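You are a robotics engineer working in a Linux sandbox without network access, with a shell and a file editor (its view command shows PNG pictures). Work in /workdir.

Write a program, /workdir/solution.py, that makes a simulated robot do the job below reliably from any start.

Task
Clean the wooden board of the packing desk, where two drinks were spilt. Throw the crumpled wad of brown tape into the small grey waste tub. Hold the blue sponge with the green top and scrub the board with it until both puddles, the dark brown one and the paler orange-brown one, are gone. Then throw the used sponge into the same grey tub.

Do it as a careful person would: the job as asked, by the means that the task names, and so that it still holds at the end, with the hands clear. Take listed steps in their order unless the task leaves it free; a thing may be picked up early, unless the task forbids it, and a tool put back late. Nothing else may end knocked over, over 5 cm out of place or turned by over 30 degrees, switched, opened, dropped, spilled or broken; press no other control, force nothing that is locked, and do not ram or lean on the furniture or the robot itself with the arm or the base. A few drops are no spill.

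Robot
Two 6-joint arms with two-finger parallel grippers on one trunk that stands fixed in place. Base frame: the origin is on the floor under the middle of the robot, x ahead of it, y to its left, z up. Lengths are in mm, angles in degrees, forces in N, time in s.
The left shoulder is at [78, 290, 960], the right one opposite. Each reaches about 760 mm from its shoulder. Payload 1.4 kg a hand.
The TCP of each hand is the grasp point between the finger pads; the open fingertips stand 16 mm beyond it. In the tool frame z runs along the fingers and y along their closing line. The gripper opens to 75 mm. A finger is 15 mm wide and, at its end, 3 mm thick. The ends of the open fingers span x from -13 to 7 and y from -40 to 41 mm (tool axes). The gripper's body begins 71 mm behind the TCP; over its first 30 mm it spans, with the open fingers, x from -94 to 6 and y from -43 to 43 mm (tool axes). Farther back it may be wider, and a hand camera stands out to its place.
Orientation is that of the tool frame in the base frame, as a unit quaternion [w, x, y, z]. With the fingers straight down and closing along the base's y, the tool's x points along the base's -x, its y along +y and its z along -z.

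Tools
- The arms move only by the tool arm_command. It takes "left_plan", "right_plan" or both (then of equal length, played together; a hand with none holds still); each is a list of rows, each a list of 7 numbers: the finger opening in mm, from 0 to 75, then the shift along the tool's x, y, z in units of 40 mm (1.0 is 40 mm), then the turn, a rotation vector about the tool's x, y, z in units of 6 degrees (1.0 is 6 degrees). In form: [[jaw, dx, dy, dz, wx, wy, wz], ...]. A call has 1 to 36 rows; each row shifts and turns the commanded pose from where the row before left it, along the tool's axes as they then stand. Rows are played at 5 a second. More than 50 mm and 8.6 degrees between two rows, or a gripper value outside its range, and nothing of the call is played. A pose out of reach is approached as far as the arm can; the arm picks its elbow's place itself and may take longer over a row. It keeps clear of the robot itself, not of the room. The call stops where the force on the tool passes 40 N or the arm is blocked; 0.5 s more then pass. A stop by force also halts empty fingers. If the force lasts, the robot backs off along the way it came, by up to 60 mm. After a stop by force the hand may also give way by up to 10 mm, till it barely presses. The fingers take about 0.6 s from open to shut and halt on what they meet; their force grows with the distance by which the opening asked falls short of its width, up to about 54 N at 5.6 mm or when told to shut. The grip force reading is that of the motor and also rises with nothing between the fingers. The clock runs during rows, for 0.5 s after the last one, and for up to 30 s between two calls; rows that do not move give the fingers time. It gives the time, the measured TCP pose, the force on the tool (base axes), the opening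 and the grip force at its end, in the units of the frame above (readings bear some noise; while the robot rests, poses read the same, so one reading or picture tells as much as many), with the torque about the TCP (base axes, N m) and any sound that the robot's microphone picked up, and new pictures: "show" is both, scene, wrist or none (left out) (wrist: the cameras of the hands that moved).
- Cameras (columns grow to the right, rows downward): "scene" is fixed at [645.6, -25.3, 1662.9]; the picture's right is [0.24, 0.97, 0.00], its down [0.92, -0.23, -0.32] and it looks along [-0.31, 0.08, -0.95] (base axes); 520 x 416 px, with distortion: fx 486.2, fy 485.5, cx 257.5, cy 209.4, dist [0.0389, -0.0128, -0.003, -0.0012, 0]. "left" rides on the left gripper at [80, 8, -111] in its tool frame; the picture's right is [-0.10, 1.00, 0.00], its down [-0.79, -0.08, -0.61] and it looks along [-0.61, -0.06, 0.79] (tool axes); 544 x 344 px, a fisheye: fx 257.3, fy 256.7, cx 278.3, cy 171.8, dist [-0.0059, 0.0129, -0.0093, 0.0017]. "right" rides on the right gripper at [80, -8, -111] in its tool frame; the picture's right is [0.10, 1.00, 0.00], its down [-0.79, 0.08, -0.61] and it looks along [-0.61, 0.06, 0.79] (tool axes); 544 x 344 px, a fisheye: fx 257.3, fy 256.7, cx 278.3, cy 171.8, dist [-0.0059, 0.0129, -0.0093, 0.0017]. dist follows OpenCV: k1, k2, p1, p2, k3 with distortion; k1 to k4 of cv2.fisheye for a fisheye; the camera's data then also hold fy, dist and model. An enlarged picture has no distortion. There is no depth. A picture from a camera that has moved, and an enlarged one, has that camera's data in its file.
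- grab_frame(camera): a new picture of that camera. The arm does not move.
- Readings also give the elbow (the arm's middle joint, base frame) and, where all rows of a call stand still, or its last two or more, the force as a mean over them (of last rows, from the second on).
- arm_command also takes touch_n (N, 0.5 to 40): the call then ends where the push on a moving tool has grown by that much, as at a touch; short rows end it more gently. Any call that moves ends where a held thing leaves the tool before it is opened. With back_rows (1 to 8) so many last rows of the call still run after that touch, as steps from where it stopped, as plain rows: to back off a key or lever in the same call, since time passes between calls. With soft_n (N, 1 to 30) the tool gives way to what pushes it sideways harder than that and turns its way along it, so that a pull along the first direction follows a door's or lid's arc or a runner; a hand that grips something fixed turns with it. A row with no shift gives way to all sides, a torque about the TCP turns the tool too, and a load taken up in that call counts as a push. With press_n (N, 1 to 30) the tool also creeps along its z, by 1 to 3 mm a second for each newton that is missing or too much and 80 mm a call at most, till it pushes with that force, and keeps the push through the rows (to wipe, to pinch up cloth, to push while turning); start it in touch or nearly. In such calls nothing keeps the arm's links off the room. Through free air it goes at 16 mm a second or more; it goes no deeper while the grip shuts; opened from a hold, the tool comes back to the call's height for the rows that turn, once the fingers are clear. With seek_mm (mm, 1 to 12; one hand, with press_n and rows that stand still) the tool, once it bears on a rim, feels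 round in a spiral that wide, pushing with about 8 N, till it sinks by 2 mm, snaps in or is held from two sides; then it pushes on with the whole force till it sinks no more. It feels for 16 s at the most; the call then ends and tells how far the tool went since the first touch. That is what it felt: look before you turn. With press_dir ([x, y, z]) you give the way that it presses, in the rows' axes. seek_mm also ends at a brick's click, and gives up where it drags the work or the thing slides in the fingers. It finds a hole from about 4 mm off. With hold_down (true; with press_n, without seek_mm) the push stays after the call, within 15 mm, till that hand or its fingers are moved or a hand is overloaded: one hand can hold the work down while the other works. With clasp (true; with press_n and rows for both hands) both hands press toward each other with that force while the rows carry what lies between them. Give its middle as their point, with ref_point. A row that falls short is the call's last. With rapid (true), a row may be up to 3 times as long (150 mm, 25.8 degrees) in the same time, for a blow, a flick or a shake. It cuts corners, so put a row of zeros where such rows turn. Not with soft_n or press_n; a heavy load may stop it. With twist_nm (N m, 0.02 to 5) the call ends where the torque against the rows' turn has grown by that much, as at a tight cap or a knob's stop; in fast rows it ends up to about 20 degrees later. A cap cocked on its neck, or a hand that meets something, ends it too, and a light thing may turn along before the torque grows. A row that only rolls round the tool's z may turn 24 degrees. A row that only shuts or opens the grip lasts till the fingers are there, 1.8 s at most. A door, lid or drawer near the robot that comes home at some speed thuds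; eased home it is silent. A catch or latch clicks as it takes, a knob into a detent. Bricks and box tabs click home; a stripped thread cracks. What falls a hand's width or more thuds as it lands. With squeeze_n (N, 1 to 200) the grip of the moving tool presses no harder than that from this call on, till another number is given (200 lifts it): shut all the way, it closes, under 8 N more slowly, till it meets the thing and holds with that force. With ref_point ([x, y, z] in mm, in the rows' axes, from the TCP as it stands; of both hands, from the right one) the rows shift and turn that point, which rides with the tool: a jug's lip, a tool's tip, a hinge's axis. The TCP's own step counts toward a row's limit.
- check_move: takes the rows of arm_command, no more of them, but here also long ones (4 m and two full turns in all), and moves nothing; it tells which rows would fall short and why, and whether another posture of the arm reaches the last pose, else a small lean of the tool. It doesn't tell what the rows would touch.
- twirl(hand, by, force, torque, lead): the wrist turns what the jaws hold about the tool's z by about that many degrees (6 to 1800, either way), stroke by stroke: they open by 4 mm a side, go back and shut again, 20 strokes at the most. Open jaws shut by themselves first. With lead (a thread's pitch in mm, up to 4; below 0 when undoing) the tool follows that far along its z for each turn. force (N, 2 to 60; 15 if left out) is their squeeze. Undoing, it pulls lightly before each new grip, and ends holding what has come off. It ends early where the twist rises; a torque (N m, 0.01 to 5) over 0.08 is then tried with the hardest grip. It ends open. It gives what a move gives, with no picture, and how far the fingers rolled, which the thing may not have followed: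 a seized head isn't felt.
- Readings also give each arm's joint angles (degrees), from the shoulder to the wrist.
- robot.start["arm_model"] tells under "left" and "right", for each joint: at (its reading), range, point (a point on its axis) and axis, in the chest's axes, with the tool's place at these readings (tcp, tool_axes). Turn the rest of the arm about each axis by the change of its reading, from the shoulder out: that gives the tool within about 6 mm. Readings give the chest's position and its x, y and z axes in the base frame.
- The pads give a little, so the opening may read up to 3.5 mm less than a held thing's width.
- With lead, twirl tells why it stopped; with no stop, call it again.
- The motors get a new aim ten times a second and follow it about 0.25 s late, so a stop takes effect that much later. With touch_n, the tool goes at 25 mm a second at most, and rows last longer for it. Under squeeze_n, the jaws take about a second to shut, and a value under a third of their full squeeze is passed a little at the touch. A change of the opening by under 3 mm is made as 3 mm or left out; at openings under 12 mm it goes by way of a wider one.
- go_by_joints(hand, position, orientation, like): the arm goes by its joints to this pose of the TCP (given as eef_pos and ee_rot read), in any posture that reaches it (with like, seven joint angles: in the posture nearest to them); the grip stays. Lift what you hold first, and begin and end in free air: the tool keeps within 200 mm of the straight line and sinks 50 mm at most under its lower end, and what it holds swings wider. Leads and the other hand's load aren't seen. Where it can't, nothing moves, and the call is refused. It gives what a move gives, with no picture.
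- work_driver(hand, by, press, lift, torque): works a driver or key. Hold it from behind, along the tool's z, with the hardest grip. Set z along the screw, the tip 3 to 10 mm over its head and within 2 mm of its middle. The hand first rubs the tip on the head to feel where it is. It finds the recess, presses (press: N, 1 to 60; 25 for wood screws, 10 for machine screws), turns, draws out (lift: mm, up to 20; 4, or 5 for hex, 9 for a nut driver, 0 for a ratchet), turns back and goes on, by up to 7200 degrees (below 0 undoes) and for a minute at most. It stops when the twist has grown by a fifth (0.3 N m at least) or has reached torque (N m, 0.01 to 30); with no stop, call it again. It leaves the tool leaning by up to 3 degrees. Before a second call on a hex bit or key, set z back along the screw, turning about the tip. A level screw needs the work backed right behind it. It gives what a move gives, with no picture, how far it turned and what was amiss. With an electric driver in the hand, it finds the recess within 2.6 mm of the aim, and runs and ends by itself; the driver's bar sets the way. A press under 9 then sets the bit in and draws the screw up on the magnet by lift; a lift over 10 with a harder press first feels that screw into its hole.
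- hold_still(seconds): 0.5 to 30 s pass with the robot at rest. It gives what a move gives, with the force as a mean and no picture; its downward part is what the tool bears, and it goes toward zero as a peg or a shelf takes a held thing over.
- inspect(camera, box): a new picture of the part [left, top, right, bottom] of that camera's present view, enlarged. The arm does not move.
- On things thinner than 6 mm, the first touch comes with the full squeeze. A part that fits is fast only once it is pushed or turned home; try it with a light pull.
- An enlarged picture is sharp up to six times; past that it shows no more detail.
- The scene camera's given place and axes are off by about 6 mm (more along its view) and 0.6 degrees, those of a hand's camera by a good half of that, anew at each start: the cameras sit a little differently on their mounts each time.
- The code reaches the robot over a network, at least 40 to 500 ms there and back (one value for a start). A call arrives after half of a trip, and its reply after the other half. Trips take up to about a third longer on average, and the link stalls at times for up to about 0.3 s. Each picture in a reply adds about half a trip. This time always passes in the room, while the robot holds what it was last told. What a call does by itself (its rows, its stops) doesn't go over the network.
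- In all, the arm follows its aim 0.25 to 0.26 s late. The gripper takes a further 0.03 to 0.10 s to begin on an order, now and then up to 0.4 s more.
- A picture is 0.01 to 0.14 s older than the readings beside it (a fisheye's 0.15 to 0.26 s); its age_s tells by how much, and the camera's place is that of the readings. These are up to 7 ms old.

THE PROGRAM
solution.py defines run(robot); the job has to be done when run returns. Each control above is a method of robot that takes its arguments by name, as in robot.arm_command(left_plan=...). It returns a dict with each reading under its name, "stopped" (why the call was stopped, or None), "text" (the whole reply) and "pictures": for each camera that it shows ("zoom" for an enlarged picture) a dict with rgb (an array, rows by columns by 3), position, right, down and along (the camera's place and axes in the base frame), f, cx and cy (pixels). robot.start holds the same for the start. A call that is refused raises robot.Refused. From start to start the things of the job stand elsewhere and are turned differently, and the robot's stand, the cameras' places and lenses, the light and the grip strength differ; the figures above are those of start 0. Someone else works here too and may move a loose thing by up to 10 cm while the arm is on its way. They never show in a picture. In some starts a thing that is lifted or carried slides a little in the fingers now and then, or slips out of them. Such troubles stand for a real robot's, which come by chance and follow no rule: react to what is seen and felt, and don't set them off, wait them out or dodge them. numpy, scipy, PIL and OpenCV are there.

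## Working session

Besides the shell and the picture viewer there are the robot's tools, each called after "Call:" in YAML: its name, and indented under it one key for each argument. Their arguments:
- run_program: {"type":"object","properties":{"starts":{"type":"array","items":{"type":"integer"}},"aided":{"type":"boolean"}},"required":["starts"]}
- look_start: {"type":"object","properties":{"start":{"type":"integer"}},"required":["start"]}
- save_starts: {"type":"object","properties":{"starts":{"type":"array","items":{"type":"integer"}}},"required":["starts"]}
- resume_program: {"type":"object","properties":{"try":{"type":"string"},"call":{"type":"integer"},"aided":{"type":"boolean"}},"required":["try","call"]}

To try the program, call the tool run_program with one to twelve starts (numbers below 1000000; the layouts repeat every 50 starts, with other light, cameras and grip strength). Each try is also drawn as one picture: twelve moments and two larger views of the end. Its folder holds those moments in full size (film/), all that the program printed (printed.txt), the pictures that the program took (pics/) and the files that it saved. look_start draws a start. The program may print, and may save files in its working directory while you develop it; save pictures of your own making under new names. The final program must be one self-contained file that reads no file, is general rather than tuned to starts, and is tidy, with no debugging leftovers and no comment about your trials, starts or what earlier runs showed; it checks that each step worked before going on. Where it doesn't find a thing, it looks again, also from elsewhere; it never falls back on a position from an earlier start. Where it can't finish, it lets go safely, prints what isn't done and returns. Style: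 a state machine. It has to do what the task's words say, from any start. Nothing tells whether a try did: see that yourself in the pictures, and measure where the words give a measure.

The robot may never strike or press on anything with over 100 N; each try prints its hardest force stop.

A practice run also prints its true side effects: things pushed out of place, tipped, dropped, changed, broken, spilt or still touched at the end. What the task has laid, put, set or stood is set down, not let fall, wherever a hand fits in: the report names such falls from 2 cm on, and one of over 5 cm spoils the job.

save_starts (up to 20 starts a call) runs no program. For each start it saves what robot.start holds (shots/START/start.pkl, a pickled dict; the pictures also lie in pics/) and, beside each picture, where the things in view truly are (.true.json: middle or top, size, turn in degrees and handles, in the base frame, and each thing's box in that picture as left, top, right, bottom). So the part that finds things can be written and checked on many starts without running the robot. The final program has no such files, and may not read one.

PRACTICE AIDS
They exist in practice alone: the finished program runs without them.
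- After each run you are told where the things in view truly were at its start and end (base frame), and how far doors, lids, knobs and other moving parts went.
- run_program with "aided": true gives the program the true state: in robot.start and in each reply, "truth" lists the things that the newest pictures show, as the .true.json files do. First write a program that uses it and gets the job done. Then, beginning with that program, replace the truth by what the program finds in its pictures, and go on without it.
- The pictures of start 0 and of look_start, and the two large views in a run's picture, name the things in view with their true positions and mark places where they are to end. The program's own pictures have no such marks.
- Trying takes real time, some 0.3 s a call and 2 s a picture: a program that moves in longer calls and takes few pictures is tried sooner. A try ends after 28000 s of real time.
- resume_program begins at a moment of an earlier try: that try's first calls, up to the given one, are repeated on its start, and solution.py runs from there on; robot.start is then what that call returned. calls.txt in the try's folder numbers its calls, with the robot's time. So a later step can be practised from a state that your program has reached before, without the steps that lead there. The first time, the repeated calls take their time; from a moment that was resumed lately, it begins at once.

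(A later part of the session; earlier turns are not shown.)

View /workdir/view/a.png

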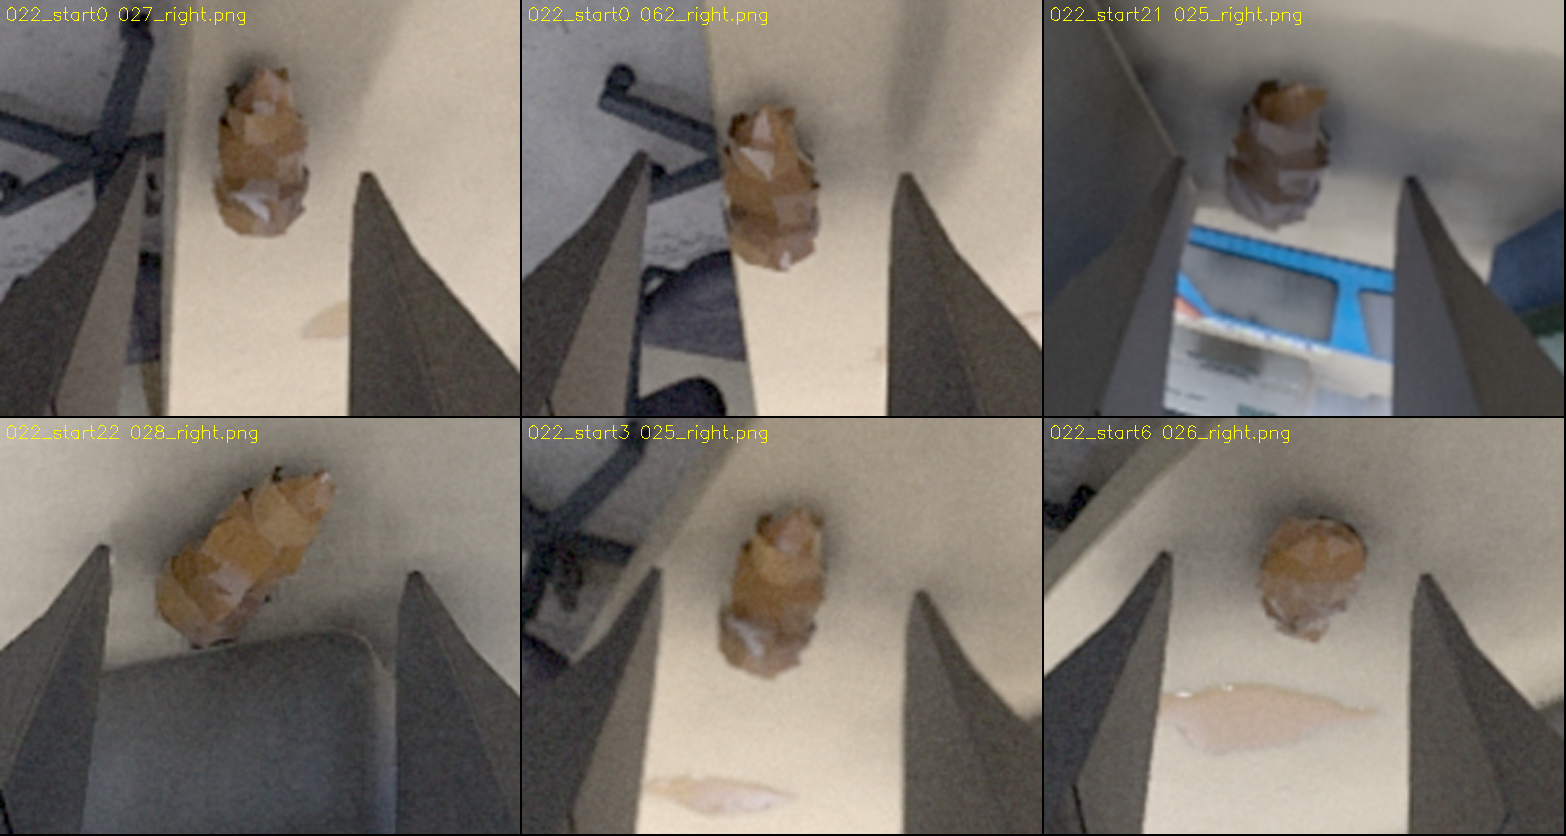

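```bash
cd /workdir; wc -l src/*.py; cat dev/build.sh; cat src/1_head.py src/2_vision.py
```

```text
  146 src/1_head.py
  409 src/2_vision.py
  270 src/3_arm.py
  164 src/4_plan.py
  436 src/5_job.py
   39 src/9_debug.py
 1464 total
cd /workdir/src
if [ "$1" = final ]; then
  cat 1_head.py 2_vision.py 3_arm.py 4_plan.py 5_job.py | grep -v -e '# dbg$' -e '^ *self\.note(' > ../solution.py
else
  cat 1_head.py 2_vision.py 3_arm.py 4_plan.py 5_job.py 9_debug.py > ../solution.py
fi
python3 -m py_compile ../solution.py
"""Clean the packing desk: bin the tape wad, scrub both puddles away, bin the sponge.

A state machine (see Job.run).  The scene camera finds the things and checks the
result of each step; the hand cameras guide the last centimetres.  Lengths are in
mm and angles in degrees, in the robot's base frame, unless a name says otherwise.
"""
from dataclasses import dataclass, replace
from itertools import product

import cv2
import numpy as np
from scipy.optimize import least_squares
from scipy.spatial.transform import Rotation

BOARD_Z = 750.0
WORK_AREA = (200.0, 860.0, -380.0, 440.0)    # x and y limits of what the arms can reach
UP = np.array([0.0, 0.0, 1.0])


# --------------------------------------------------------------------------- geometry

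def unit(angle):
    return np.array([np.cos(np.radians(angle)), np.sin(np.radians(angle))])


def bearing(vector):
    return float(np.degrees(np.arctan2(vector[1], vector[0])))


def wrap(angle, period=360.0):
    return (angle + period / 2) % period - period / 2


def at(xy, z):
    return np.array([xy[0], xy[1], z], float)


FINGERS_DOWN = np.diag([-1.0, 1.0, -1.0])


@dataclass
class Pose:
    """Fingers down, leaning forward by tilt, rolled about the forward line, facing heading."""
    position: np.ndarray
    heading: float
    tilt: float
    roll: float = 0.0

    @classmethod
    def of(cls, position, axes):
        pitch, roll, heading = Rotation.from_matrix(axes @ FINGERS_DOWN).as_euler("yxz", degrees=True)
        return cls(np.array(position, float), heading, -pitch, roll)

    @property
    def angles(self):
        return np.array([self.heading, self.tilt, self.roll], float)

    @property
    def axes(self):
        lean = Rotation.from_euler("yxz", [-self.tilt, self.roll, self.heading], degrees=True)
        return lean.as_matrix() @ FINGERS_DOWN

    @property
    def xy(self):
        return self.position[:2]

    @property
    def z(self):
        return self.position[2]

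    def at_height(self, z):
        return replace(self, position=at(self.xy, z))

    def over(self, xy):
        return replace(self, position=at(xy, self.z))

    def shifted(self, offset):
        return replace(self, position=self.position + offset)

    def toward(self, other, share):
        return Pose(self.position + share * (other.position - self.position),
                    *(self.angles + share * (other.angles - self.angles)))

    def carry(self, tool_points):
        """Points of the tool frame in the base frame."""
        return self.position + tool_points @ self.axes.T

    def in_tool(self, points):
        return (points - self.position) @ self.axes


@dataclass
class Box:
    """A thing that stands on the board, as an upright box with rounded corners."""
    xy: np.ndarray
    yaw: float              # of the long side
    length: float
    width: float
    height: float
    corner: float
    profile: tuple = ((0, 0), (1, 0))     # (share of the height, inset of the outline there)
    foot: float = BOARD_Z

    @property
    def middle(self):
        return at(self.xy, self.foot + self.height / 2)

    @property
    def top(self):
        return self.foot + self.height

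    @property
    def axes(self):
        return np.array([unit(self.yaw), unit(self.yaw + 90)])

    def shifted(self, offset):
        return replace(self, xy=self.xy + offset[:2], foot=self.foot + offset[2])

    def surface(self):
        """Points whose hull is the thing."""
        angles = np.radians([quarter + a for quarter in (0, 90, 180, 270) for a in (1, 30, 60, 89)])
        outward = np.column_stack([np.cos(angles), np.sin(angles)])
        inner = np.sign(outward) * (np.array([self.length, self.width]) / 2 - self.corner)
        return np.vstack([
            np.column_stack([self.xy + (inner + (self.corner - inset) * outward) @ self.axes,
                             np.full(len(angles), self.foot + share * self.height)])
            for share, inset in self.profile])

    def outline_distance(self, points):
        """Signed distance to the outline as seen from above; negative inside."""
        local = np.abs((np.asarray(points)[..., :2] - self.xy) @ self.axes.T)
        beyond = local - (np.array([self.length, self.width]) / 2 - self.corner)
        return (np.linalg.norm(np.maximum(beyond, 0), axis=-1)
                + np.minimum(beyond.max(axis=-1), 0) - self.corner)

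    def distance(self, points):
        side = self.outline_distance(points)
        above = np.asarray(points)[..., 2] - self.top
        return (np.hypot(np.maximum(side, 0), np.maximum(above, 0))
                + np.minimum(np.maximum(side, above), 0))


TUB = Box(np.zeros(2), 0.0, 130.0, 100.0, 60.0, 14.0, ((0, 5), (1, 0)))
SPONGE = Box(np.zeros(2), 0.0, 90.0, 60.0, 32.0, 8.0)
GREEN_LAYER = replace(SPONGE, height=8.0, foot=SPONGE.top - 8.0)
WAD = Box(np.zeros(2), 0.0, 50.0, 26.0, 20.0, 12.0, ((0, 10), (0.5, 0), (1, 10)))


# ----------------------------------------------------------------------------- vision

def fisheye_radius(picture, angle):
    return angle * np.polyval([*picture["dist"][3::-1], 1.0], angle ** 2)


def project(picture, points):
    """Columns and rows at which a picture shows these points."""
    offset = np.asarray(points, float) - picture["position"]
    x, y, z = (offset @ np.asarray(picture[axis]) for axis in ("right", "down", "along"))
    if picture.get("model") == "fisheye":
        radius = np.hypot(x, y) + 1e-9
        scale = fisheye_radius(picture, np.minimum(np.arctan2(radius, z), 1.5)) / radius
        u, v = x * scale, y * scale
    else:
        u, v = x / np.maximum(z, 1e-3), y / np.maximum(z, 1e-3)
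        if picture.get("dist") is not None:
            k1, k2, p1, p2, k3 = picture["dist"]
            r2 = np.minimum(u * u + v * v, 1.5)
            scale = np.polyval([k3, k2, k1, 1.0], r2)
            u, v = (u * scale + 2 * p1 * u * v + p2 * (r2 + 2 * u * u),
                    v * scale + 2 * p2 * u * v + p1 * (r2 + 2 * v * v))
    return picture["cx"] + picture["f"] * u, picture["cy"] + picture.get("fy", picture["f"]) * v


def around(xy, reach):
    return xy[0] - reach, xy[0] + reach, xy[1] - reach, xy[1] + reach


def hull_distance(corners, points):
    """Signed distance of points in a plane to the hull of the corners; negative inside."""
    hull = corners[cv2.convexHull(corners.astype("f4"), returnPoints=False).ravel()]
    normals = (np.roll(hull, -1, axis=0) - hull)[:, ::-1] * [1, -1]
    normals /= np.linalg.norm(normals, axis=1, keepdims=True) + 1e-9
    return (points @ normals.T - (hull * normals).sum(axis=1)).max(axis=1)


@dataclass
class Fit:
    box: Box
    misfit: float       # mean distance between the outline that was seen and the box's
    upright: np.ndarray     # the direction in which the box is seen to stand

    @property
    def lean(self):
        return float(np.degrees(np.arccos(min(1.0, self.upright[2]))))


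class View:
    """A grid of sight lines from one camera, with colours told relative to the wood's."""
    HEIGHT_PLAY = 0.0       # how far the board's height and slope, as seen, may be off
    LEAN_PLAY = 0.0

    def __init__(self, camera, rays, rgb, seen, cell):
        self.camera, self.rays, self.rgb, self.seen, self.cell = camera, rays, rgb, seen, cell
        log = np.log(rgb + 4)
        colour = np.dstack([log[..., 0] - log[..., 1], log[..., 1] - log[..., 2], log[..., 1]])
        self.red, self.yellow, self.light = np.moveaxis(colour - self._wood_colour(colour), 2, 0)
        self.glare = rgb[..., 0] > 250
        warmth = self.red + self.yellow
        self.brown = np.where(seen, warmth + 0.3 * np.minimum(self.light, 0), 0)
        self.wood = seen & (self.light > -0.9) & (np.abs(self.red) < 0.13) & (
            (np.abs(warmth) < 0.2) | self.glare & (warmth < 0))
        self.green = (seen & (self.yellow - self.red > 0.1) & (self.red < -0.2) & (self.yellow > -0.22)
                      & (self.light < -0.1))
        self.tape = seen & (self.red > 0.12)
        self.blue = seen & (self.red < -0.25) & (self.yellow < -0.35)
        self.grey = (seen & (warmth + 0.15 * self.light < -0.22) & ~self.glare
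                     & (self.red > -0.45) & (self.yellow > -0.55))

    def _wood_colour(self, colour):
        """The commonest colour among the light, warm pixels below the camera."""
        red, yellow, light = np.moveaxis(colour, 2, 0)
        likely = (self.seen & (self.rays[..., 2] < -0.1) & (self.rgb[..., 0] < 250) & (light > 4.1)
                  & (red > -0.06) & (red < 0.3) & (yellow > -0.03) & (yellow < 0.45)
                  & (red + yellow > 0.04))
        if likely.sum() < 50:
            return np.array([0.08, 0.12, 5.1])
        samples = colour[likely]
        return np.median(samples[samples[:, 2] > np.percentile(samples[:, 2], 80) - 0.35], axis=0)

    def _morph(self, mask, operation, size):
        n = 2 * max(1, round(size / self.cell / 2)) + 1
        disc = cv2.getStructuringElement(cv2.MORPH_ELLIPSE, (n, n))
        return cv2.morphologyEx(mask.astype("u1"), operation, disc) > 0

    def opened(self, mask, size):
        return self._morph(mask, cv2.MORPH_OPEN, size)

    def closed(self, mask, size):
        return self._morph(mask, cv2.MORPH_CLOSE, size)

    def grown(self, mask, margin):
        return self._morph(mask, cv2.MORPH_DILATE, 2 * margin)

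    @staticmethod
    def filled(mask):
        outlines = cv2.findContours(mask.astype("u1"), cv2.RETR_EXTERNAL, cv2.CHAIN_APPROX_NONE)[0]
        return cv2.drawContours(np.zeros(mask.shape, "u1"), outlines, -1, 1, cv2.FILLED) > 0

    def _polygon(self, cells):
        corners = cv2.convexHull(np.round(cells[:, ::-1]).astype("i4"))
        return cv2.fillConvexPoly(np.zeros(self.seen.shape, "u1"), corners, 1) > 0

    def hull(self, mask):
        return self._polygon(np.argwhere(mask))

    def silhouette(self, points):
        return self._polygon(self.cells_of(points))

    def patches(self, mask, least_area):
        """The mask's connected patches, largest first."""
        _, labels, stats, _ = cv2.connectedComponentsWithStats(mask.astype("u1"))
        areas = stats[1:, cv2.CC_STAT_AREA] * self.cell ** 2
        return [labels == k + 1 for k in np.argsort(-areas) if areas[k] >= least_area]

    def meets(self, rays, z):
        """Where these sight lines pass the height z."""
        falls = np.minimum(rays[..., 2:], -0.02)
        return self.camera[:2] + rays[..., :2] * (z - self.camera[2]) / falls

    def outline(self, patch, hidden):
        """The sight lines along a patch's edge, but for where something may hide more of it."""
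        known = cv2.erode((self.seen & ~hidden).astype("u1"), np.ones((7, 7), "u1"), borderValue=0)
        patch = self.filled(patch)
        inner = cv2.erode(patch.astype("u1"), cv2.getStructuringElement(cv2.MORPH_CROSS, (3, 3)))
        return self.rays[patch & (inner == 0) & (known > 0)]

    def fit(self, rays, guesses):
        """Move a box, from the best of these guesses, until the sight lines graze it."""
        if len(rays) < 20:
            return None
        rays = rays[::max(1, len(rays) // 150)]
        sight = rays.mean(axis=0) / np.linalg.norm(rays.mean(axis=0))
        plane = np.linalg.svd(sight[None])[2][1:].T
        distance = np.linalg.norm(guesses[0].middle - self.camera)

        def flat(directions):
            return distance * (directions @ plane) / np.maximum(directions @ sight, 0.05)[:, None]

        def turn(p):
            return Rotation.from_euler("zxy", [p[2], *(self.LEAN_PLAY * p[4:])], degrees=True)

        def misses(p, guess, surface):
            middle = guess.middle + [p[0], p[1], self.HEIGHT_PLAY * p[3]]
            return hull_distance(flat(turn(p).apply(surface) + middle - self.camera), targets) + self.cell / 2

        def errors(p, guess, surface):
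            """Edges well outside the box hardly count: they may be those of other things."""
            miss = misses(p, guess, surface) / 1.5
            miss = np.where(miss > 0, miss / np.hypot(1, miss / 2), np.arcsinh(miss))
            return np.append(6 * miss / np.sqrt(len(rays)), p / [25, 25, 12, 1, 1, 1])

        targets = flat(rays)
        shapes = [(guess, guess.surface() - guess.middle) for guess in guesses]
        results = [least_squares(errors, np.zeros(6), args=shape, max_nfev=40, x_scale=[5, 5, 5, 1, 1, 1])
                   for shape in shapes]
        best = int(np.argmin([result.cost for result in results]))
        p, guess = results[best].x, guesses[best]
        box = replace(guess, xy=guess.xy + p[:2], yaw=guess.yaw + p[2], foot=guess.foot + self.HEIGHT_PLAY * p[3])
        return Fit(box, float(np.minimum(np.abs(misses(p, *shapes[best])), 10).mean()), turn(p).apply(UP))

    def fit_patch(self, patch, shape, hidden, turns=(0, 45, 90, 135)):
        """The shape fitted to a patch; None if too little of the patch's edge is in sight."""
        rays = self.outline(patch, hidden)
        if len(rays) * self.cell < 0.8 * (shape.length + shape.width):
            return None
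        xy = self.meets(self.rays[patch].mean(axis=0), shape.middle[2])
        return self.fit(rays, [replace(shape, xy=xy, yaw=shape.yaw + turn) for turn in turns])


def best_fit(fits, tolerance):
    return min((fit for fit in fits if fit and fit.misfit < tolerance), key=lambda fit: fit.misfit, default=None)


def green_layer_of(sponge):
    return replace(GREEN_LAYER, xy=sponge.xy, yaw=sponge.yaw, foot=sponge.top - GREEN_LAYER.height)


def sponge_under(layer):
    return replace(SPONGE, xy=layer.xy, yaw=layer.yaw, foot=layer.top - SPONGE.height)


@dataclass
class Patch:
    """A brown patch on the board."""
    points: np.ndarray
    area: float
    strength: float

    @property
    def xy(self):
        return self.points.mean(axis=0)

    @property
    def axes(self):
        """Its narrow and its long direction, as columns."""
        return np.linalg.eigh(np.cov(self.points.T))[1]

    @property
    def width(self):
        return np.ptp(self.points @ self.axes[:, 0])


class Map(View):
    """A picture from well above, laid flat on the board."""

    def __init__(self, picture, area=WORK_AREA, cell=1.5):
        self.origin = np.array([area[0], area[2]], float)
        x, y = np.meshgrid(np.arange(area[0], area[1], cell), np.arange(area[2], area[3], cell),
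                           indexing="ij")
        self.xy = np.dstack([x, y])
        places = np.dstack([x, y, np.full_like(x, BOARD_Z)])
        u, v = project(picture, places)
        rows, columns = picture["rgb"].shape[:2]
        seen = (u > 1) & (u < columns - 2) & (v > 1) & (v < rows - 2)
        if picture.get("model") == "fisheye":
            seen &= np.hypot(u - picture["cx"], v - picture["cy"]) < picture["f"]
        rgb = cv2.remap(cv2.GaussianBlur(picture["rgb"].astype("f4"), (0, 0), 0.6),
                        u.astype("f4"), v.astype("f4"), cv2.INTER_LINEAR)
        camera = np.asarray(picture["position"], float)
        rays = (places - camera) / np.linalg.norm(places - camera, axis=2, keepdims=True)
        super().__init__(camera, rays, rgb, seen, cell)
        self.board = self._board()

    def _board(self):
        """The convex outline of the wood, and so of the board with all that stands on it."""
        patches = self.patches(self.opened(self.wood, 14), 1500)
        if not patches:
            return np.zeros_like(self.seen)
        return self.hull(np.any([p for p in patches if p.sum() > 0.2 * patches[0].sum()], axis=0))

    def cells_of(self, points):
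        return (self.meets(points - self.camera, BOARD_Z) - self.origin) / self.cell

    def sample(self, layer, places):
        cells = np.round((np.asarray(places)[..., :2] - self.origin) / self.cell).astype(int)
        cells = np.clip(cells, 0, np.array(layer.shape[:2]) - 1)
        return layer[cells[..., 0], cells[..., 1]]

    def depth_in(self, mask):
        """For each cell, how far inside the mask it lies."""
        padded = np.pad(mask.astype("u1"), 1)
        return cv2.distanceTransform(padded, cv2.DIST_L2, 5)[1:-1, 1:-1] * self.cell

    def room(self, ignored=None):
        """For each cell, how far the bare wood reaches around it."""
        free = self.wood & (np.abs(self.brown) < 0.1)
        if ignored:
            free |= self.grown(self.silhouette(ignored.surface()), 12)
        return self.depth_in(self.closed(free, 4))

    def find_tub(self):
        grey = self.board & self.grey
        lit = self.opened(grey & (self.light > -0.9), 20)
        grey &= (self.light > -1.5) | self.grown(lit, 25)
        patches = [patch for patch in self.patches(self.opened(self.closed(grey, 4), 20), 10000)
                   if lit[patch].mean() > 0.1]
        fit = best_fit([self.fit_patch(patch, TUB, ~self.board) for patch in patches[:4]], 3.5)
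        return fit and fit.box

    def find_sponge(self):
        """The sponge, found by its green layer."""
        patches = self.patches(self.opened(self.closed(self.green, 4), 8), 2500)
        fit = best_fit([self.fit_patch(patch, GREEN_LAYER, ~self.seen) for patch in patches[:4]], 5.0)
        return fit and sponge_under(fit.box)

    def packaging(self):
        """The red-orange cartons and pouches, with their labels."""
        orange = self.seen & (self.red > 0.33) & (self.red > self.yellow + 0.04)
        hulls = [self.hull(patch) for patch in self.patches(self.closed(orange, 8), 700)]
        return np.any(hulls + [np.zeros_like(orange)], axis=0)

    def against_wood(self, layer, reach=35):
        """A layer less the level that it has on the clean wood nearby."""
        weight = self.opened(self.wood & (np.abs(self.brown) < 0.15), 8).astype("f4")

        def blur(values):
            return cv2.GaussianBlur(values.astype("f4"), (0, 0), reach / self.cell)

        for _ in range(3):
            difference = layer - blur(layer * weight) / (blur(weight) + 1e-3)
            spread = np.median(np.abs(difference[weight > 0])) if weight.any() else 0
            weight = weight * (np.abs(difference) < 0.01 + 5 * spread)
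        return difference

    def brown_patches(self):
        """Brown patches with wood around them: the puddles and the wad."""
        brown, light = self.against_wood(self.brown), self.against_wood(self.light)
        usable = (self.seen & self.grown(self.board, 6) & (light > -1.7)
                  & ~self.grown(self.packaging(), 8))
        tinted = usable & (brown > 0.075) & (self.red > -0.02)
        glint = usable & (light > 0.17) & self.grown(tinted, 20)
        mask = self.closed(tinted, 4) | self.closed(glint | tinted & self.grown(glint, 12), 12)
        found = []
        for patch in self.patches(self.opened(self.filled(mask), 6), 150):
            ring = self.grown(patch, 14) & ~self.grown(patch, 5) & self.seen
            coloured = patch & tinted
            if (self.wood[ring].mean() > 0.35 and coloured.sum() > 0.08 * patch.sum()
                    and np.median((self.red - self.yellow)[coloured]) < 0.08):
                found.append(Patch(self.xy[patch], patch.sum() * self.cell ** 2,
                                   float(np.percentile(brown[coloured], 90))))
        return found

    def wad_among(self, patches):
        for patch in patches:
            if patch.strength > 0.33 and 350 < patch.area < 1700 and patch.width < 42:
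                xy = self.meets(at(patch.xy, BOARD_Z) - self.camera, WAD.middle[2])
                return replace(WAD, xy=xy, yaw=bearing(patch.axes[:, 1]))
        return None

    def tub_has_moved(self, tub, before, in_the_way=None):
        """Whether wood shows where the tub stood, or the tub where wood was."""
        place = self.silhouette(tub.surface())
        taken = before.wood & self.grey & ~self.wood & self.grown(place, 40) & ~place
        if in_the_way is not None:
            taken &= ~self.grown(self.silhouette(in_the_way), 25)
        changed = place & self.wood & ~before.wood | taken
        return bool(self.patches(self.opened(changed, 6), 300))

    def shows_in_tub(self, tub, colour, least_area):
        """Whether a patch of this colour lies within the tub's rim."""
        place = self.silhouette(tub.surface())
        return any(place[patch].mean() > 0.93
                   for patch in self.patches(self.opened(colour, 4), least_area))

    def load_offset(self, colour, points, heading):
        """From where the tip of a held thing is seen to where these points of it are read, or None."""
        axes = np.array([unit(heading), unit(heading + 90)])

        def tip(mask):
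            local = self.meets(self.rays[mask], points[:, 2].mean()) @ axes.T
            front = local[local[:, 0] > local[:, 0].max() - 18]
            return np.array([front[:, 0].max(), (front[:, 1].min() + front[:, 1].max()) / 2]) @ axes

        expected = self.silhouette(points)
        offsets = [tip(expected) - tip(patch) for patch in self.patches(self.opened(colour, 4), 80)
                   if patch.sum() < 1.3 * expected.sum()]
        return min((offset for offset in offsets if np.linalg.norm(offset) < 50), key=np.linalg.norm, default=None)

    def footprint(self, points, margin):
        return self.grown(self.silhouette(np.column_stack([points, np.full(len(points), BOARD_Z)])), margin)

    def tint(self):
        return cv2.GaussianBlur(self.against_wood(self.brown, 60).astype("f4"), (0, 0), 1.5 / self.cell)

    def residue(self, puddle, before):
        """The places in and around a puddle that are still stained; None if it is not in plain view."""
        bare = self.wood | (self.brown > 0)
        if bare[self.footprint(puddle, 3)].mean() < 0.98:
            return None
        figure = before.wood & ~self.footprint(puddle, 5) & ~self.grown(before.tint() > 0.07, 5)
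        tint = self.tint() - np.where(figure, np.maximum(before.tint(), 0), 0)
        zone = self.footprint(puddle, 55) & (self.depth_in(self.filled(bare)) > 5)
        zone &= ~self.grown(self.packaging(), 8)
        grain = 1.5 * np.median(np.abs(tint[zone]))
        patches = self.patches(zone & (tint > np.clip(4 * grain, 0.022, 0.04)), 12)
        self.dbg = tint, zone, grain  # dbg
        return self.xy[np.any(patches, axis=0)] if patches else np.empty((0, 2))


class CloseUp(View):
    """A hand camera's picture of what is near the fingers."""
    HEIGHT_PLAY = 10.0
    LEAN_PLAY = 4.0

    def __init__(self, picture, in_the_way):
        self.picture = picture
        rows, columns = np.indices(picture["rgb"].shape[:2])
        x, y = (columns - picture["cx"]) / picture["f"], (rows - picture["cy"]) / picture["fy"]
        radius = np.hypot(x, y) + 1e-9
        table = np.linspace(0, 1.5, 300)
        angle = np.interp(radius, fisheye_radius(picture, table), table)
        rays = (np.dstack([x * np.sin(angle) / radius, y * np.sin(angle) / radius, np.cos(angle)])
                @ np.array([picture["right"], picture["down"], picture["along"]]))
        super().__init__(np.asarray(picture["position"], float), rays,
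                         cv2.GaussianBlur(picture["rgb"].astype("f4"), (0, 0), 1.0), radius < 1.0, 0.6)
        self.hidden = self.grown(np.any([self.silhouette(part) for part in in_the_way], axis=0), 1.5)

    def cells_of(self, points):
        return np.column_stack(project(self.picture, points)[::-1])

    def _patches_at(self, mask, box, reach, least_area):
        zone = self.grown(self.silhouette(box.surface()), reach / 2)
        mask = self.opened(self.closed(mask & ~self.hidden, 3), 3)
        return [patch for patch in self.patches(mask, least_area) if zone[patch].any()]

    def find_wad(self, expected, reach):
        """The brown patch of the wad's size that lies nearest to where it is expected."""
        found = []
        for patch in self._patches_at(self.tape, expected, reach, 100):
            places = self.meets(self.rays[patch], expected.middle[2])
            wad = replace(expected, xy=self.meets(self.rays[patch].mean(axis=0), expected.middle[2]),
                          yaw=bearing(Patch(places, 0, 0).axes[:, 1]))
            size = patch.sum() / self.silhouette(wad.surface()).sum()
            if 0.3 < size < 1.8 and np.linalg.norm(wad.xy - expected.xy) < reach:
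                found.append(wad)
        return min(found, key=lambda wad: np.linalg.norm(wad.xy - expected.xy), default=None)

    def find_sponge(self, expected, reach):
        layer = green_layer_of(expected)
        fits = [self.fit_patch(patch, layer, self.hidden, (0, -20, 20))
                for patch in self._patches_at(self.green, layer, reach, 200)]
        self.fits = fits  # dbg
        fit = best_fit([fit for fit in fits if fit and fit.lean < 12
                        and np.linalg.norm(fit.box.middle - layer.middle) < reach], 1.5)
        return fit and replace(fit, box=sponge_under(fit.box))
```

```bash
cd /workdir; cat src/3_arm.py src/4_plan.py
```

```text
# -------------------------------------------------------------------------------- arms

OPEN = 75.0
CAMERA_ON_TOOL = np.array([80.0, 0.0, -111.0])
WRIST_ON_TOOL = np.array([-44.0, 0.0, -190.0])
MAX_ROWS = 36
EMPTY_WIDTH = 6.0
NEAREST_X = (255.0, 200.0)      # for the TCP and the camera, to stay off the robot's stand


def gripper_points(opening):
    """Points on the outside of the tapered fingers, the body and the camera (tool frame)."""
    points = []
    for share in np.linspace(0, 1, 17):
        for x in np.linspace(7, -13 - 60 * share, 4):
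            points += [(x, side * (opening / 2 + 3 + 21 * share), 16 - 80 * share) for side in (-1, 1)]
    points += [(x, y, -71) for x in (6, -44, -94) for y in (-52, 0, 52)]
    points += [CAMERA_ON_TOOL + (x, y, z) for x in (-13, 13) for y in (-22, 22) for z in (-13, 13)]
    return np.array(points, float)


def fingertips(opening):
    return np.array([(x, y, 16.0) for x in (-13, 7) for y in (-opening / 2, opening / 2)])


def finger_points(opening, side):
    """Corners of one finger (tool frame)."""
    corners = np.array([(7, 0, 16), (7, 3, 16), (-10, 0, 11), (7, 0, -64), (7, 24, -64), (-64, 0, -64)], float)
    return (corners + [0, opening / 2, 0]) * [1, side, 1]


def tip_depth(pose, opening):
    """How far the lowest fingertip is below the grasp point."""
    return -float((fingertips(opening) @ pose.axes.T)[:, 2].min())


class Kinematics:
    """Tells which poses an arm reaches with its elbow bent and its joints off their ends."""
    JOINTS = [0, 1, 3, 4, 5, 6]

    def __init__(self, start, side):
        model = start["arm_model"][side]
        chest_axes, chest = np.array(start["chest axes"]).T, np.array(start["chest position"])
        self.rest = np.radians(model["at"])[self.JOINTS]
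        self.limits = np.radians(np.array(model["range"])[self.JOINTS] + [4, -4])
        self.limits[2, 0] = np.radians(30)
        self.pivots = np.array(model["point"])[self.JOINTS] @ chest_axes.T + chest
        self.spins = np.array(model["axis"])[self.JOINTS] @ chest_axes.T
        self.spins /= np.linalg.norm(self.spins, axis=1)[:, None]
        self.tcp = chest_axes @ np.array(model["tcp"]) + chest
        self.tool = chest_axes @ np.array(model["tool_axes"]).T
        self.base = self.pivots[0, :2]

    def forward(self, joints):
        """TCP, tool axes, joint axes and joint places for rows of joint angles (radians)."""
        turn, shift = np.tile(np.eye(3), (len(joints), 1, 1)), np.zeros((len(joints), 3))
        spins, pivots = [], []
        for spin, pivot, change in zip(self.spins, self.pivots, (joints - self.rest).T):
            spins.append(turn @ spin)
            pivots.append(turn @ pivot + shift)
            turn = turn @ Rotation.from_rotvec(np.outer(change, spin)).as_matrix()
            shift = pivots[-1] - turn @ pivot
        return turn @ self.tcp + shift, turn @ self.tool, np.stack(spins, 1), np.stack(pivots, 1)

    def reaches(self, poses):
        """For each pose, whether the arm can take it."""
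        positions = np.array([pose.position for pose in poses])
        angles = np.array([(-pose.tilt, pose.roll, pose.heading) for pose in poses])
        axes = Rotation.from_euler("yxz", angles, degrees=True).as_matrix() @ FINGERS_DOWN
        radial = np.arctan2(*(positions[:, :2] - self.base).T[::-1])
        joints = np.tile(np.radians([0.0, 55, 60, 55, 90, 0]), (len(poses), 1))
        joints[:, 0] = radial * np.sign(self.spins[0, 2])
        joints[:, 5] = (np.radians(angles[:, 2]) - radial) * np.sign(self.spins[5, 2])
        for _ in range(25):
            joints = np.clip(joints, *self.limits.T)
            tcp, tool, spins, pivots = self.forward(joints)
            twist = Rotation.from_matrix(axes @ tool.transpose(0, 2, 1)).as_rotvec()
            error = np.hstack([positions - tcp, 200 * twist])
            slopes = np.concatenate([np.cross(spins, tcp[:, None] - pivots), 200 * spins], axis=2)
            step = np.linalg.solve(slopes @ slopes.transpose(0, 2, 1) + 200 * np.eye(6),
                                   slopes @ error[..., None])[..., 0]
            joints = joints + step / np.maximum(1, np.abs(step).max(axis=1, keepdims=True) / 0.4)
        ahead = np.column_stack([positions[:, 0], (positions + axes @ CAMERA_ON_TOOL)[:, 0]])
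        return (np.linalg.norm(error, axis=1) < 1.0) & (ahead > NEAREST_X).all(axis=1)

    def cheapest(self, options):
        """Of (cost, poses, plan) options, the cheapest plan whose poses are all in reach."""
        options = sorted(options, key=lambda option: option[0])
        for first in range(0, len(options), 150):
            batch = options[first:first + 150]
            reached = iter(self.reaches([pose for _, poses, _ in batch for pose in poses]))
            for _, poses, plan in batch:
                if all([next(reached) for _ in poses]):
                    return plan
        return None


class CameraMount:
    """Learns how far a hand camera sits off its given place, from the open fingers' edges."""
    FINGER_EDGE = np.array([(-35, 0, -25), (-10, 0, 9), (6.5, 0, 14.5), (7, 2, 14.5),
                            (7, 6.5, -10), (7, 18, -40)])

    def __init__(self):
        steps = np.meshgrid(np.arange(-8, 8.1, 0.5), np.arange(-8, 8.1, 1), np.arange(-6, 6.1, 2))
        self.shifts = np.column_stack([step.ravel() for step in steps])    # right, down, along
        self.votes = -0.001 * (self.shifts ** 2).sum(axis=1)

    @staticmethod
    def _axes(picture):
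        return np.array([picture["right"], picture["down"], picture["along"]])

    def learn(self, picture, pose, opening):
        light = cv2.GaussianBlur(np.log(picture["rgb"].sum(axis=2).astype("f4") + 30), (0, 0), 0.8)
        edge = np.vstack([np.linspace(a, b, 8, endpoint=False)
                          for a, b in zip(self.FINGER_EDGE, self.FINGER_EDGE[1:])])
        for side in (-1, 1):
            points = pose.carry((edge + [0, opening / 2, 0]) * [1, side, 1])
            cells = np.dstack(project(picture, points - (self.shifts @ self._axes(picture))[:, None]))
            outward = side * np.gradient(cells, axis=1)[..., ::-1] * [1, -1]
            outward *= 1.5 / np.linalg.norm(outward, axis=2, keepdims=True)
            outside, inside = (cv2.remap(light, (cells + way * outward).astype("f4"), None, cv2.INTER_LINEAR)
                               for way in (1, -1))
            self.votes += np.clip(outside - inside, -0.1, 0.5).mean(axis=1)

    def corrected(self, picture):
        shift = self.shifts[np.argmax(self.votes)] @ self._axes(picture)
        return dict(picture, position=np.asarray(picture["position"]) + shift)


class Setback(Exception):
    """A step did not work out; the job goes back to looking at the desk."""


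class Arm:
    """One arm, moved to poses in the base frame.

    Rows of arm_command are steps from the commanded pose, which the soft arm trails and
    which cannot be read; `aim` keeps track of it.
    """

    def __init__(self, robot, side):
        self.robot, self.side = robot, side
        self.model = Kinematics(robot.start, side)
        self._read(robot.start)
        self.aim = self.pose
        self.opening = OPEN
        self.load = None              # points round what the hand holds, in the tool frame
        self.offset = np.zeros(3)     # from the scene camera's places to this arm's readings
        self.mount = CameraMount()
        self.mount.learn(robot.start["pictures"][side], self.pose, self.width)

    def _read(self, reply):
        w, x, y, z = reply[f"{self.side}_ee_rot"]
        self.pose = Pose.of(reply[f"{self.side}_eef_pos"], Rotation.from_quat([x, y, z, w]).as_matrix())
        self.width = reply[f"{self.side}_grip_width"]
        self.force = np.array(reply[f"{self.side}_force"])  # dbg
        self.reply = reply

    def radial(self, xy):
        return bearing(xy - self.model.base)

    def distance(self, xy):
        return float(np.linalg.norm(xy - self.model.base))

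    def outline(self):
        """Points whose hull holds the hand and the forearm."""
        joints = [self.pose.carry(WRIST_ON_TOOL), self.reply[f"{self.side}_elbow"]]
        cube = np.array(list(product((-45, 45), repeat=3)))
        return np.vstack([self.pose.carry(gripper_points(self.width)), *(cube + joint for joint in joints)])

    def _play(self, path, **options):
        """Play one row for each pose of the path."""
        for first in range(0, len(path), MAX_ROWS):
            rows = []
            for pose in path[first:first + MAX_ROWS]:
                axes = self.aim.axes
                turn = Rotation.from_matrix(axes.T @ pose.axes).as_rotvec(degrees=True)
                shift = axes.T @ (pose.position - self.aim.position)
                rows.append([float(value) for value in (self.opening, *shift / 40, *turn / 6)])
                self.aim = pose
            self._read(self.robot.arm_command(**{f"{self.side}_plan": rows}, **options))
            if self.reply["stopped"]:
                self.aim = self.pose
                raise Setback(f"the {self.side} arm stopped: {self.reply['stopped']}")
            if self.load is not None and self.width < EMPTY_WIDTH:
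                raise Setback(f"the {self.side} hand is empty")

    def _path(self, poses, step):
        path, last = [], self.aim
        for pose in poses:
            rows = max(np.linalg.norm(pose.position - last.position) / step,
                       np.abs(pose.angles - last.angles).sum() / 6, 1)
            rows = int(np.ceil(rows))
            path += [last.toward(pose, (row + 1) / rows) for row in range(rows)]
            last = pose
        return path

    def slide(self, *poses, step=20):
        self._play(self._path(poses, step))

    def move(self, *poses, step=30):
        """A move that ends in free air, where the arm rests near its aim even if rows fell short."""
        self.slide(*poses, step=step)
        lag = np.array([9, 9, 16])
        self.aim = Pose(self.pose.position + np.clip(self.aim.position - self.pose.position, -lag, lag),
                        *(self.pose.angles + np.clip(self.aim.angles - self.pose.angles, -2.5, 2.5)))

    def approach(self, pose, step=12):
        """Go to a pose nearby, making up for the lag that the last reading showed."""
        lag = self.pose.position - self.aim.position
        self.move(pose.shifted(-lag * [0.6, 0.6, 1]), step=step)

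    def centre_on(self, xy, tolerance=1.5):
        """Nudge the hand along its closing line until it is over this place."""
        across = at(unit(self.aim.heading + 90), 0)
        for _ in range(4):
            miss = (xy - self.pose.xy) @ across[:2]
            if abs(miss) < tolerance:
                return
            self.move(self.aim.shifted(0.8 * miss * across))

    def sink_to(self, z, step=8):
        """Sink through free air to this height."""
        for _ in range(4):
            if self.pose.z - z < 1.0:
                return
            self.move(self.aim.shifted((z - self.pose.z) * UP), step=step)
        if self.pose.z - z > 4:
            raise Setback(f"something is under the {self.side} hand")

    def rise_to(self, z, step=15):
        if self.pose.z < z - 3:
            self.move(self.aim.at_height(z + 7), step=step)

    def touch_down(self, expected_z, give):
        """Sink until the hand or its load bears on the board and the arm has given way this much."""
        self.slide(self.aim.shifted(-max(12.0, self.pose.z - expected_z - 12) * UP), step=8)
        free_lag = min(self.pose.z - self.aim.z, 14.0)
        while (missing := give + free_lag - (self.pose.z - self.aim.z)) > 1:
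            if self.pose.z < expected_z - 30:
                raise Setback(f"the {self.side} hand does not feel the board")
            self.slide(self.aim.shifted(-(missing + 2) * UP), step=8)
            self.robot.say("   td", self.pose.position, self.pose.z - self.aim.z, free_lag, self.force)  # dbg

    def holds(self):
        """Whether the load is still there once the fingers have had time to shut."""
        if self.load is not None:
            self._read(self.robot.hold_still(seconds=1.5))
            if self.width < EMPTY_WIDTH:
                self.load = None
        return self.load is not None

    def set_jaws(self, opening, squeeze=200):
        self.opening, self.load = opening, None
        self._play([self.aim] * 2, squeeze_n=squeeze)

    def picture(self):
        self._play([self.aim], show="wrist")
        picture = self.reply["pictures"][self.side]
        if self.opening > 40 and self.width > 40:
            self.mount.learn(picture, self.pose, self.width)
        return self.mount.corrected(picture)

    def look(self):
        picture = self.picture()
        parts = [finger_points(self.width, side) for side in (-1, 1)]
        parts += [] if self.load is None else [self.load]
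        return CloseUp(picture, [self.pose.carry(part) for part in parts])


# ---------------------------------------------------------------------------- planning

TRAVEL_Z = 865.0            # at this height the hand and its load pass over the tub
TUB_WALL = 4.0
WAD_GRIP_HEIGHT = 3.0       # of the fingertips above the board
SPONGE_GRIP_HEIGHT = 10.0
SPONGE_GRIP_BACK = 6.0      # leaning fingers bear on the sponge ahead of the grasp point
SCRUB_TILT = 45.0           # the lean that lets the right arm reach the far side of the board
SCRUB_GIVE = 15.0           # the arm bears down with about 5 N when it has given way this much
SCRUB_LAG = 12.0            # by which the sponge trails its aim as it slides


def shortfall(value, wanted):
    return max(0.0, wanted - value)


def with_tips_at(pose, opening, z):
    return pose.at_height(z + tip_depth(pose, opening))


def crowding(points, obstacles, wanted=12.0):
    """By how much these points come nearer to the obstacles than is wanted."""
    return sum(shortfall(box.distance(points).min(), wanted) for box in obstacles)


def with_reserve(arm, pose, spare=10.0):
    """The pose, the one above it, and both a little farther out, to leave room to correct."""
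    poses = [pose, pose.at_height(TRAVEL_Z)]
    return poses + [p.over(p.xy + spare * unit(arm.radial(p.xy))) for p in poses]


def plan_wad_grip(arm, wad, obstacles):
    """The best (cost, pose, opening) in which this arm takes the wad, or None."""
    options = []
    for turn in range(-105, 106, 7):
        heading = arm.radial(wad.xy) + turn
        skew = abs(wrap(heading - wad.yaw, 180))
        across = np.hypot(wad.length * unit(skew)[1], wad.width * unit(skew)[0])
        for tilt, roll, (room, aside) in product((15, 25, 35, 45), (0, -10, 10),
                                                 ((30, 0), (18, 0), (22, -6), (22, 6))):
            opening = min(OPEN, across + room)
            pose = Pose(at(wad.xy + aside * unit(heading + 90), 0), heading, tilt, roll)
            pose = with_tips_at(pose, opening, wad.foot + WAD_GRIP_HEIGHT)
            cost = (min(skew ** 2 / 30, 60 + (90 - skew) ** 2 / 10) + abs(tilt - 25) / 3
                    + abs(roll) + abs(turn) / 12 + (30 - room) + 2 * abs(aside)
                    + 5 * crowding(pose.carry(gripper_points(opening)), obstacles))
            options.append((cost, with_reserve(arm, pose), (cost, pose, opening)))
    return arm.model.cheapest(options)


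def plan_feel(arm, grip, view, obstacles):
    """A pose like the grip in which the shut fingers touch bare wood close by, or None."""
    room = view.room()
    options = []
    for distance, angle in product((45, 60, 80, 110), range(0, 360, 20)):
        pose = with_tips_at(grip.over(grip.xy + distance * unit(angle)), 0, BOARD_Z)
        cost = (distance / 5 + 2 * shortfall(view.sample(room, pose.carry(fingertips(0))).min(), 20)
                + 3 * crowding(pose.carry(gripper_points(0)), obstacles, 15))
        options.append((cost, with_reserve(arm, pose), pose))
    return arm.model.cheapest(options)


def sponge_grip(sponge, heading, tilt, roll=0.0, back=SPONGE_GRIP_BACK):
    pose = Pose(at(sponge.xy - back * unit(heading), 0), heading, tilt, roll)
    return with_tips_at(pose, OPEN, sponge.foot + SPONGE_GRIP_HEIGHT)


def sponge_grips(arm, sponge, obstacles, tilts, rolls=(0,)):
    """(cost, pose) for ways to take the sponge across its width."""
    for half_turn, tilt, roll, back in product((0, 180), tilts, rolls, (0, 10, -10)):
        turn = wrap(sponge.yaw + half_turn - arm.radial(sponge.xy))
        pose = sponge_grip(sponge, arm.radial(sponge.xy) + turn, tilt, roll, SPONGE_GRIP_BACK + back)
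        yield (abs(tilt - 25) / 3 + 2 * abs(roll) + abs(back) + abs(turn) / 12
               + 3 * crowding(pose.carry(gripper_points(OPEN)), obstacles)), pose


def plan_handover(giver, taker, view, sponge, tub):
    """Poses in which the giver takes the sponge and sets it down to suit the taker, or None."""
    room = view.room(ignored=sponge)
    options = []
    for xy in view.xy[::8, ::8][room[::8, ::8] > 45]:
        if taker.distance(xy) < 620 and giver.distance(xy) < 520:
            for turn in (0, -15, -30):
                spot = replace(sponge, xy=xy, yaw=taker.radial(xy) + turn)
                grip = sponge_grip(spot, spot.yaw, SCRUB_TILT)
                cost = (3 * shortfall(view.sample(room, spot.surface()).min(), 35) + abs(turn) / 5
                        + np.linalg.norm(xy - sponge.xy) / 20
                        + 3 * crowding(grip.carry(gripper_points(OPEN)), [tub], 20))
                options.append((cost, with_reserve(taker, grip, 30), spot))
    spot = taker.model.cheapest(options)
    if not spot:
        return None
    options = []
    for cost, grip in sponge_grips(giver, sponge, [tub], (4, 12, 18, 25, 32, 40, 48), (0, -6, 6, -12, 12)):
        back = (sponge.xy - grip.xy) @ unit(grip.heading)
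        for heading in (spot.yaw, spot.yaw - 180):
            put = sponge_grip(spot, heading, grip.tilt, grip.roll, back)
            extra = (abs(heading - grip.heading) / 20 + abs(heading - giver.radial(spot.xy)) / 8
                     + 3 * crowding(put.carry(gripper_points(OPEN)), [tub]))
            options.append((cost + extra, with_reserve(giver, grip) + [put, put.shifted(40 * UP)], (grip, put)))
    return giver.model.cheapest(options)


def plan_drop(arm, tub, tilt):
    """The pose from which the arm's load falls most freely into the tub, or None."""
    mouth = replace(tub, length=tub.length - 2 * TUB_WALL, width=tub.width - 2 * TUB_WALL)
    hand = np.vstack([arm.load, fingertips(OPEN)])
    radial = arm.radial(tub.xy)
    options = []
    for turn, more_tilt, roll in product(range(-100, 101, 5), range(0, 41, 8), range(0, 49, 12)):
        if tilt + more_tilt > 62:
            continue
        pose = Pose(np.zeros(3), radial + turn, tilt + more_tilt, -np.sign(turn) * roll)
        height = tub.top + 12 - pose.carry(hand)[:, 2].min()
        points = pose.carry(arm.load)[:, :2]
        for short in (0, 7, 14):
            xy = tub.xy - short * unit(radial) - points.mean(axis=0)
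            margin = -mouth.outline_distance(points + xy).max()
            cost = -min(margin, 20) + roll / 8 + more_tilt / 8 + short / 4 + abs(turn) / 40
            drop = replace(pose, position=at(xy, height))
            options += [(cost, with_reserve(arm, drop, 20), drop), (cost + 8, [drop], drop)]
    return arm.model.cheapest(options)


def scrubbing_aim(pose):
    """The aim that holds the hand in this pose once its wrist has given way against the board."""
    return replace(pose, tilt=pose.tilt - 5).shifted(-at(17 * unit(pose.heading), SCRUB_GIVE + 11))


def scrub_loop(stain, heading):
    """Places for the sponge's middle on a loop that takes it over all of a stain and a margin."""
    axes = np.array([unit(heading), unit(heading + 90)])
    local = stain @ axes.T
    low, high = local.min(axis=0), local.max(axis=0)
    half = np.maximum((high - low - [SPONGE.length, SPONGE.width]) / 2 + [30, 24], 18) + SCRUB_LAG
    circle = np.array([unit(angle) for angle in range(0, 360, 30)])
    return ((low + high) / 2 + half * np.sign(circle) * np.abs(circle) ** 0.7) @ axes


def plan_scrub(arm, stain, grip, tub, headings):
    """A loop of poses that scrubs the stain with the sponge as taken by this grip, or None.

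    Each pose is drawn toward the stain's middle as far as reach and the tub demand.
    """
    hand = np.vstack([arm.load, gripper_points(arm.width)])
    shares = np.linspace(1, -0.5, 10)
    options = []
    for heading in headings:
        pose = replace(grip.over((0, 0)), heading=heading)
        turn = heading - arm.radial(stain.mean(axis=0))
        lead = pose.carry(arm.load)[:, :2].mean(axis=0)
        places = scrub_loop(stain, pose.heading) - lead
        middle = places.mean(axis=0)
        poses = [pose.over(middle + share * (xy - middle)) for xy in places for share in shares]
        fine = arm.model.reaches([scrubbing_aim(p) for p in poses])
        fine = (fine & [not crowding(p.carry(hand), [tub], 2) for p in poses]).reshape(len(places), -1)
        loop = [poses[k * len(shares) + row.argmax()] for k, row in enumerate(fine) if row.any()]
        if len(loop) > 3:
            covers = [replace(SPONGE, xy=p.xy + lead, yaw=p.heading).outline_distance(stain) < -14 for p in loop]
            dwell = np.mean(covers, axis=0)
            options.append((5 * np.mean(dwell < 0.1) - np.percentile(dwell, 2) + abs(turn) / 100, loop))
    return min(options, key=lambda option: option[0])[1] if options else None
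```

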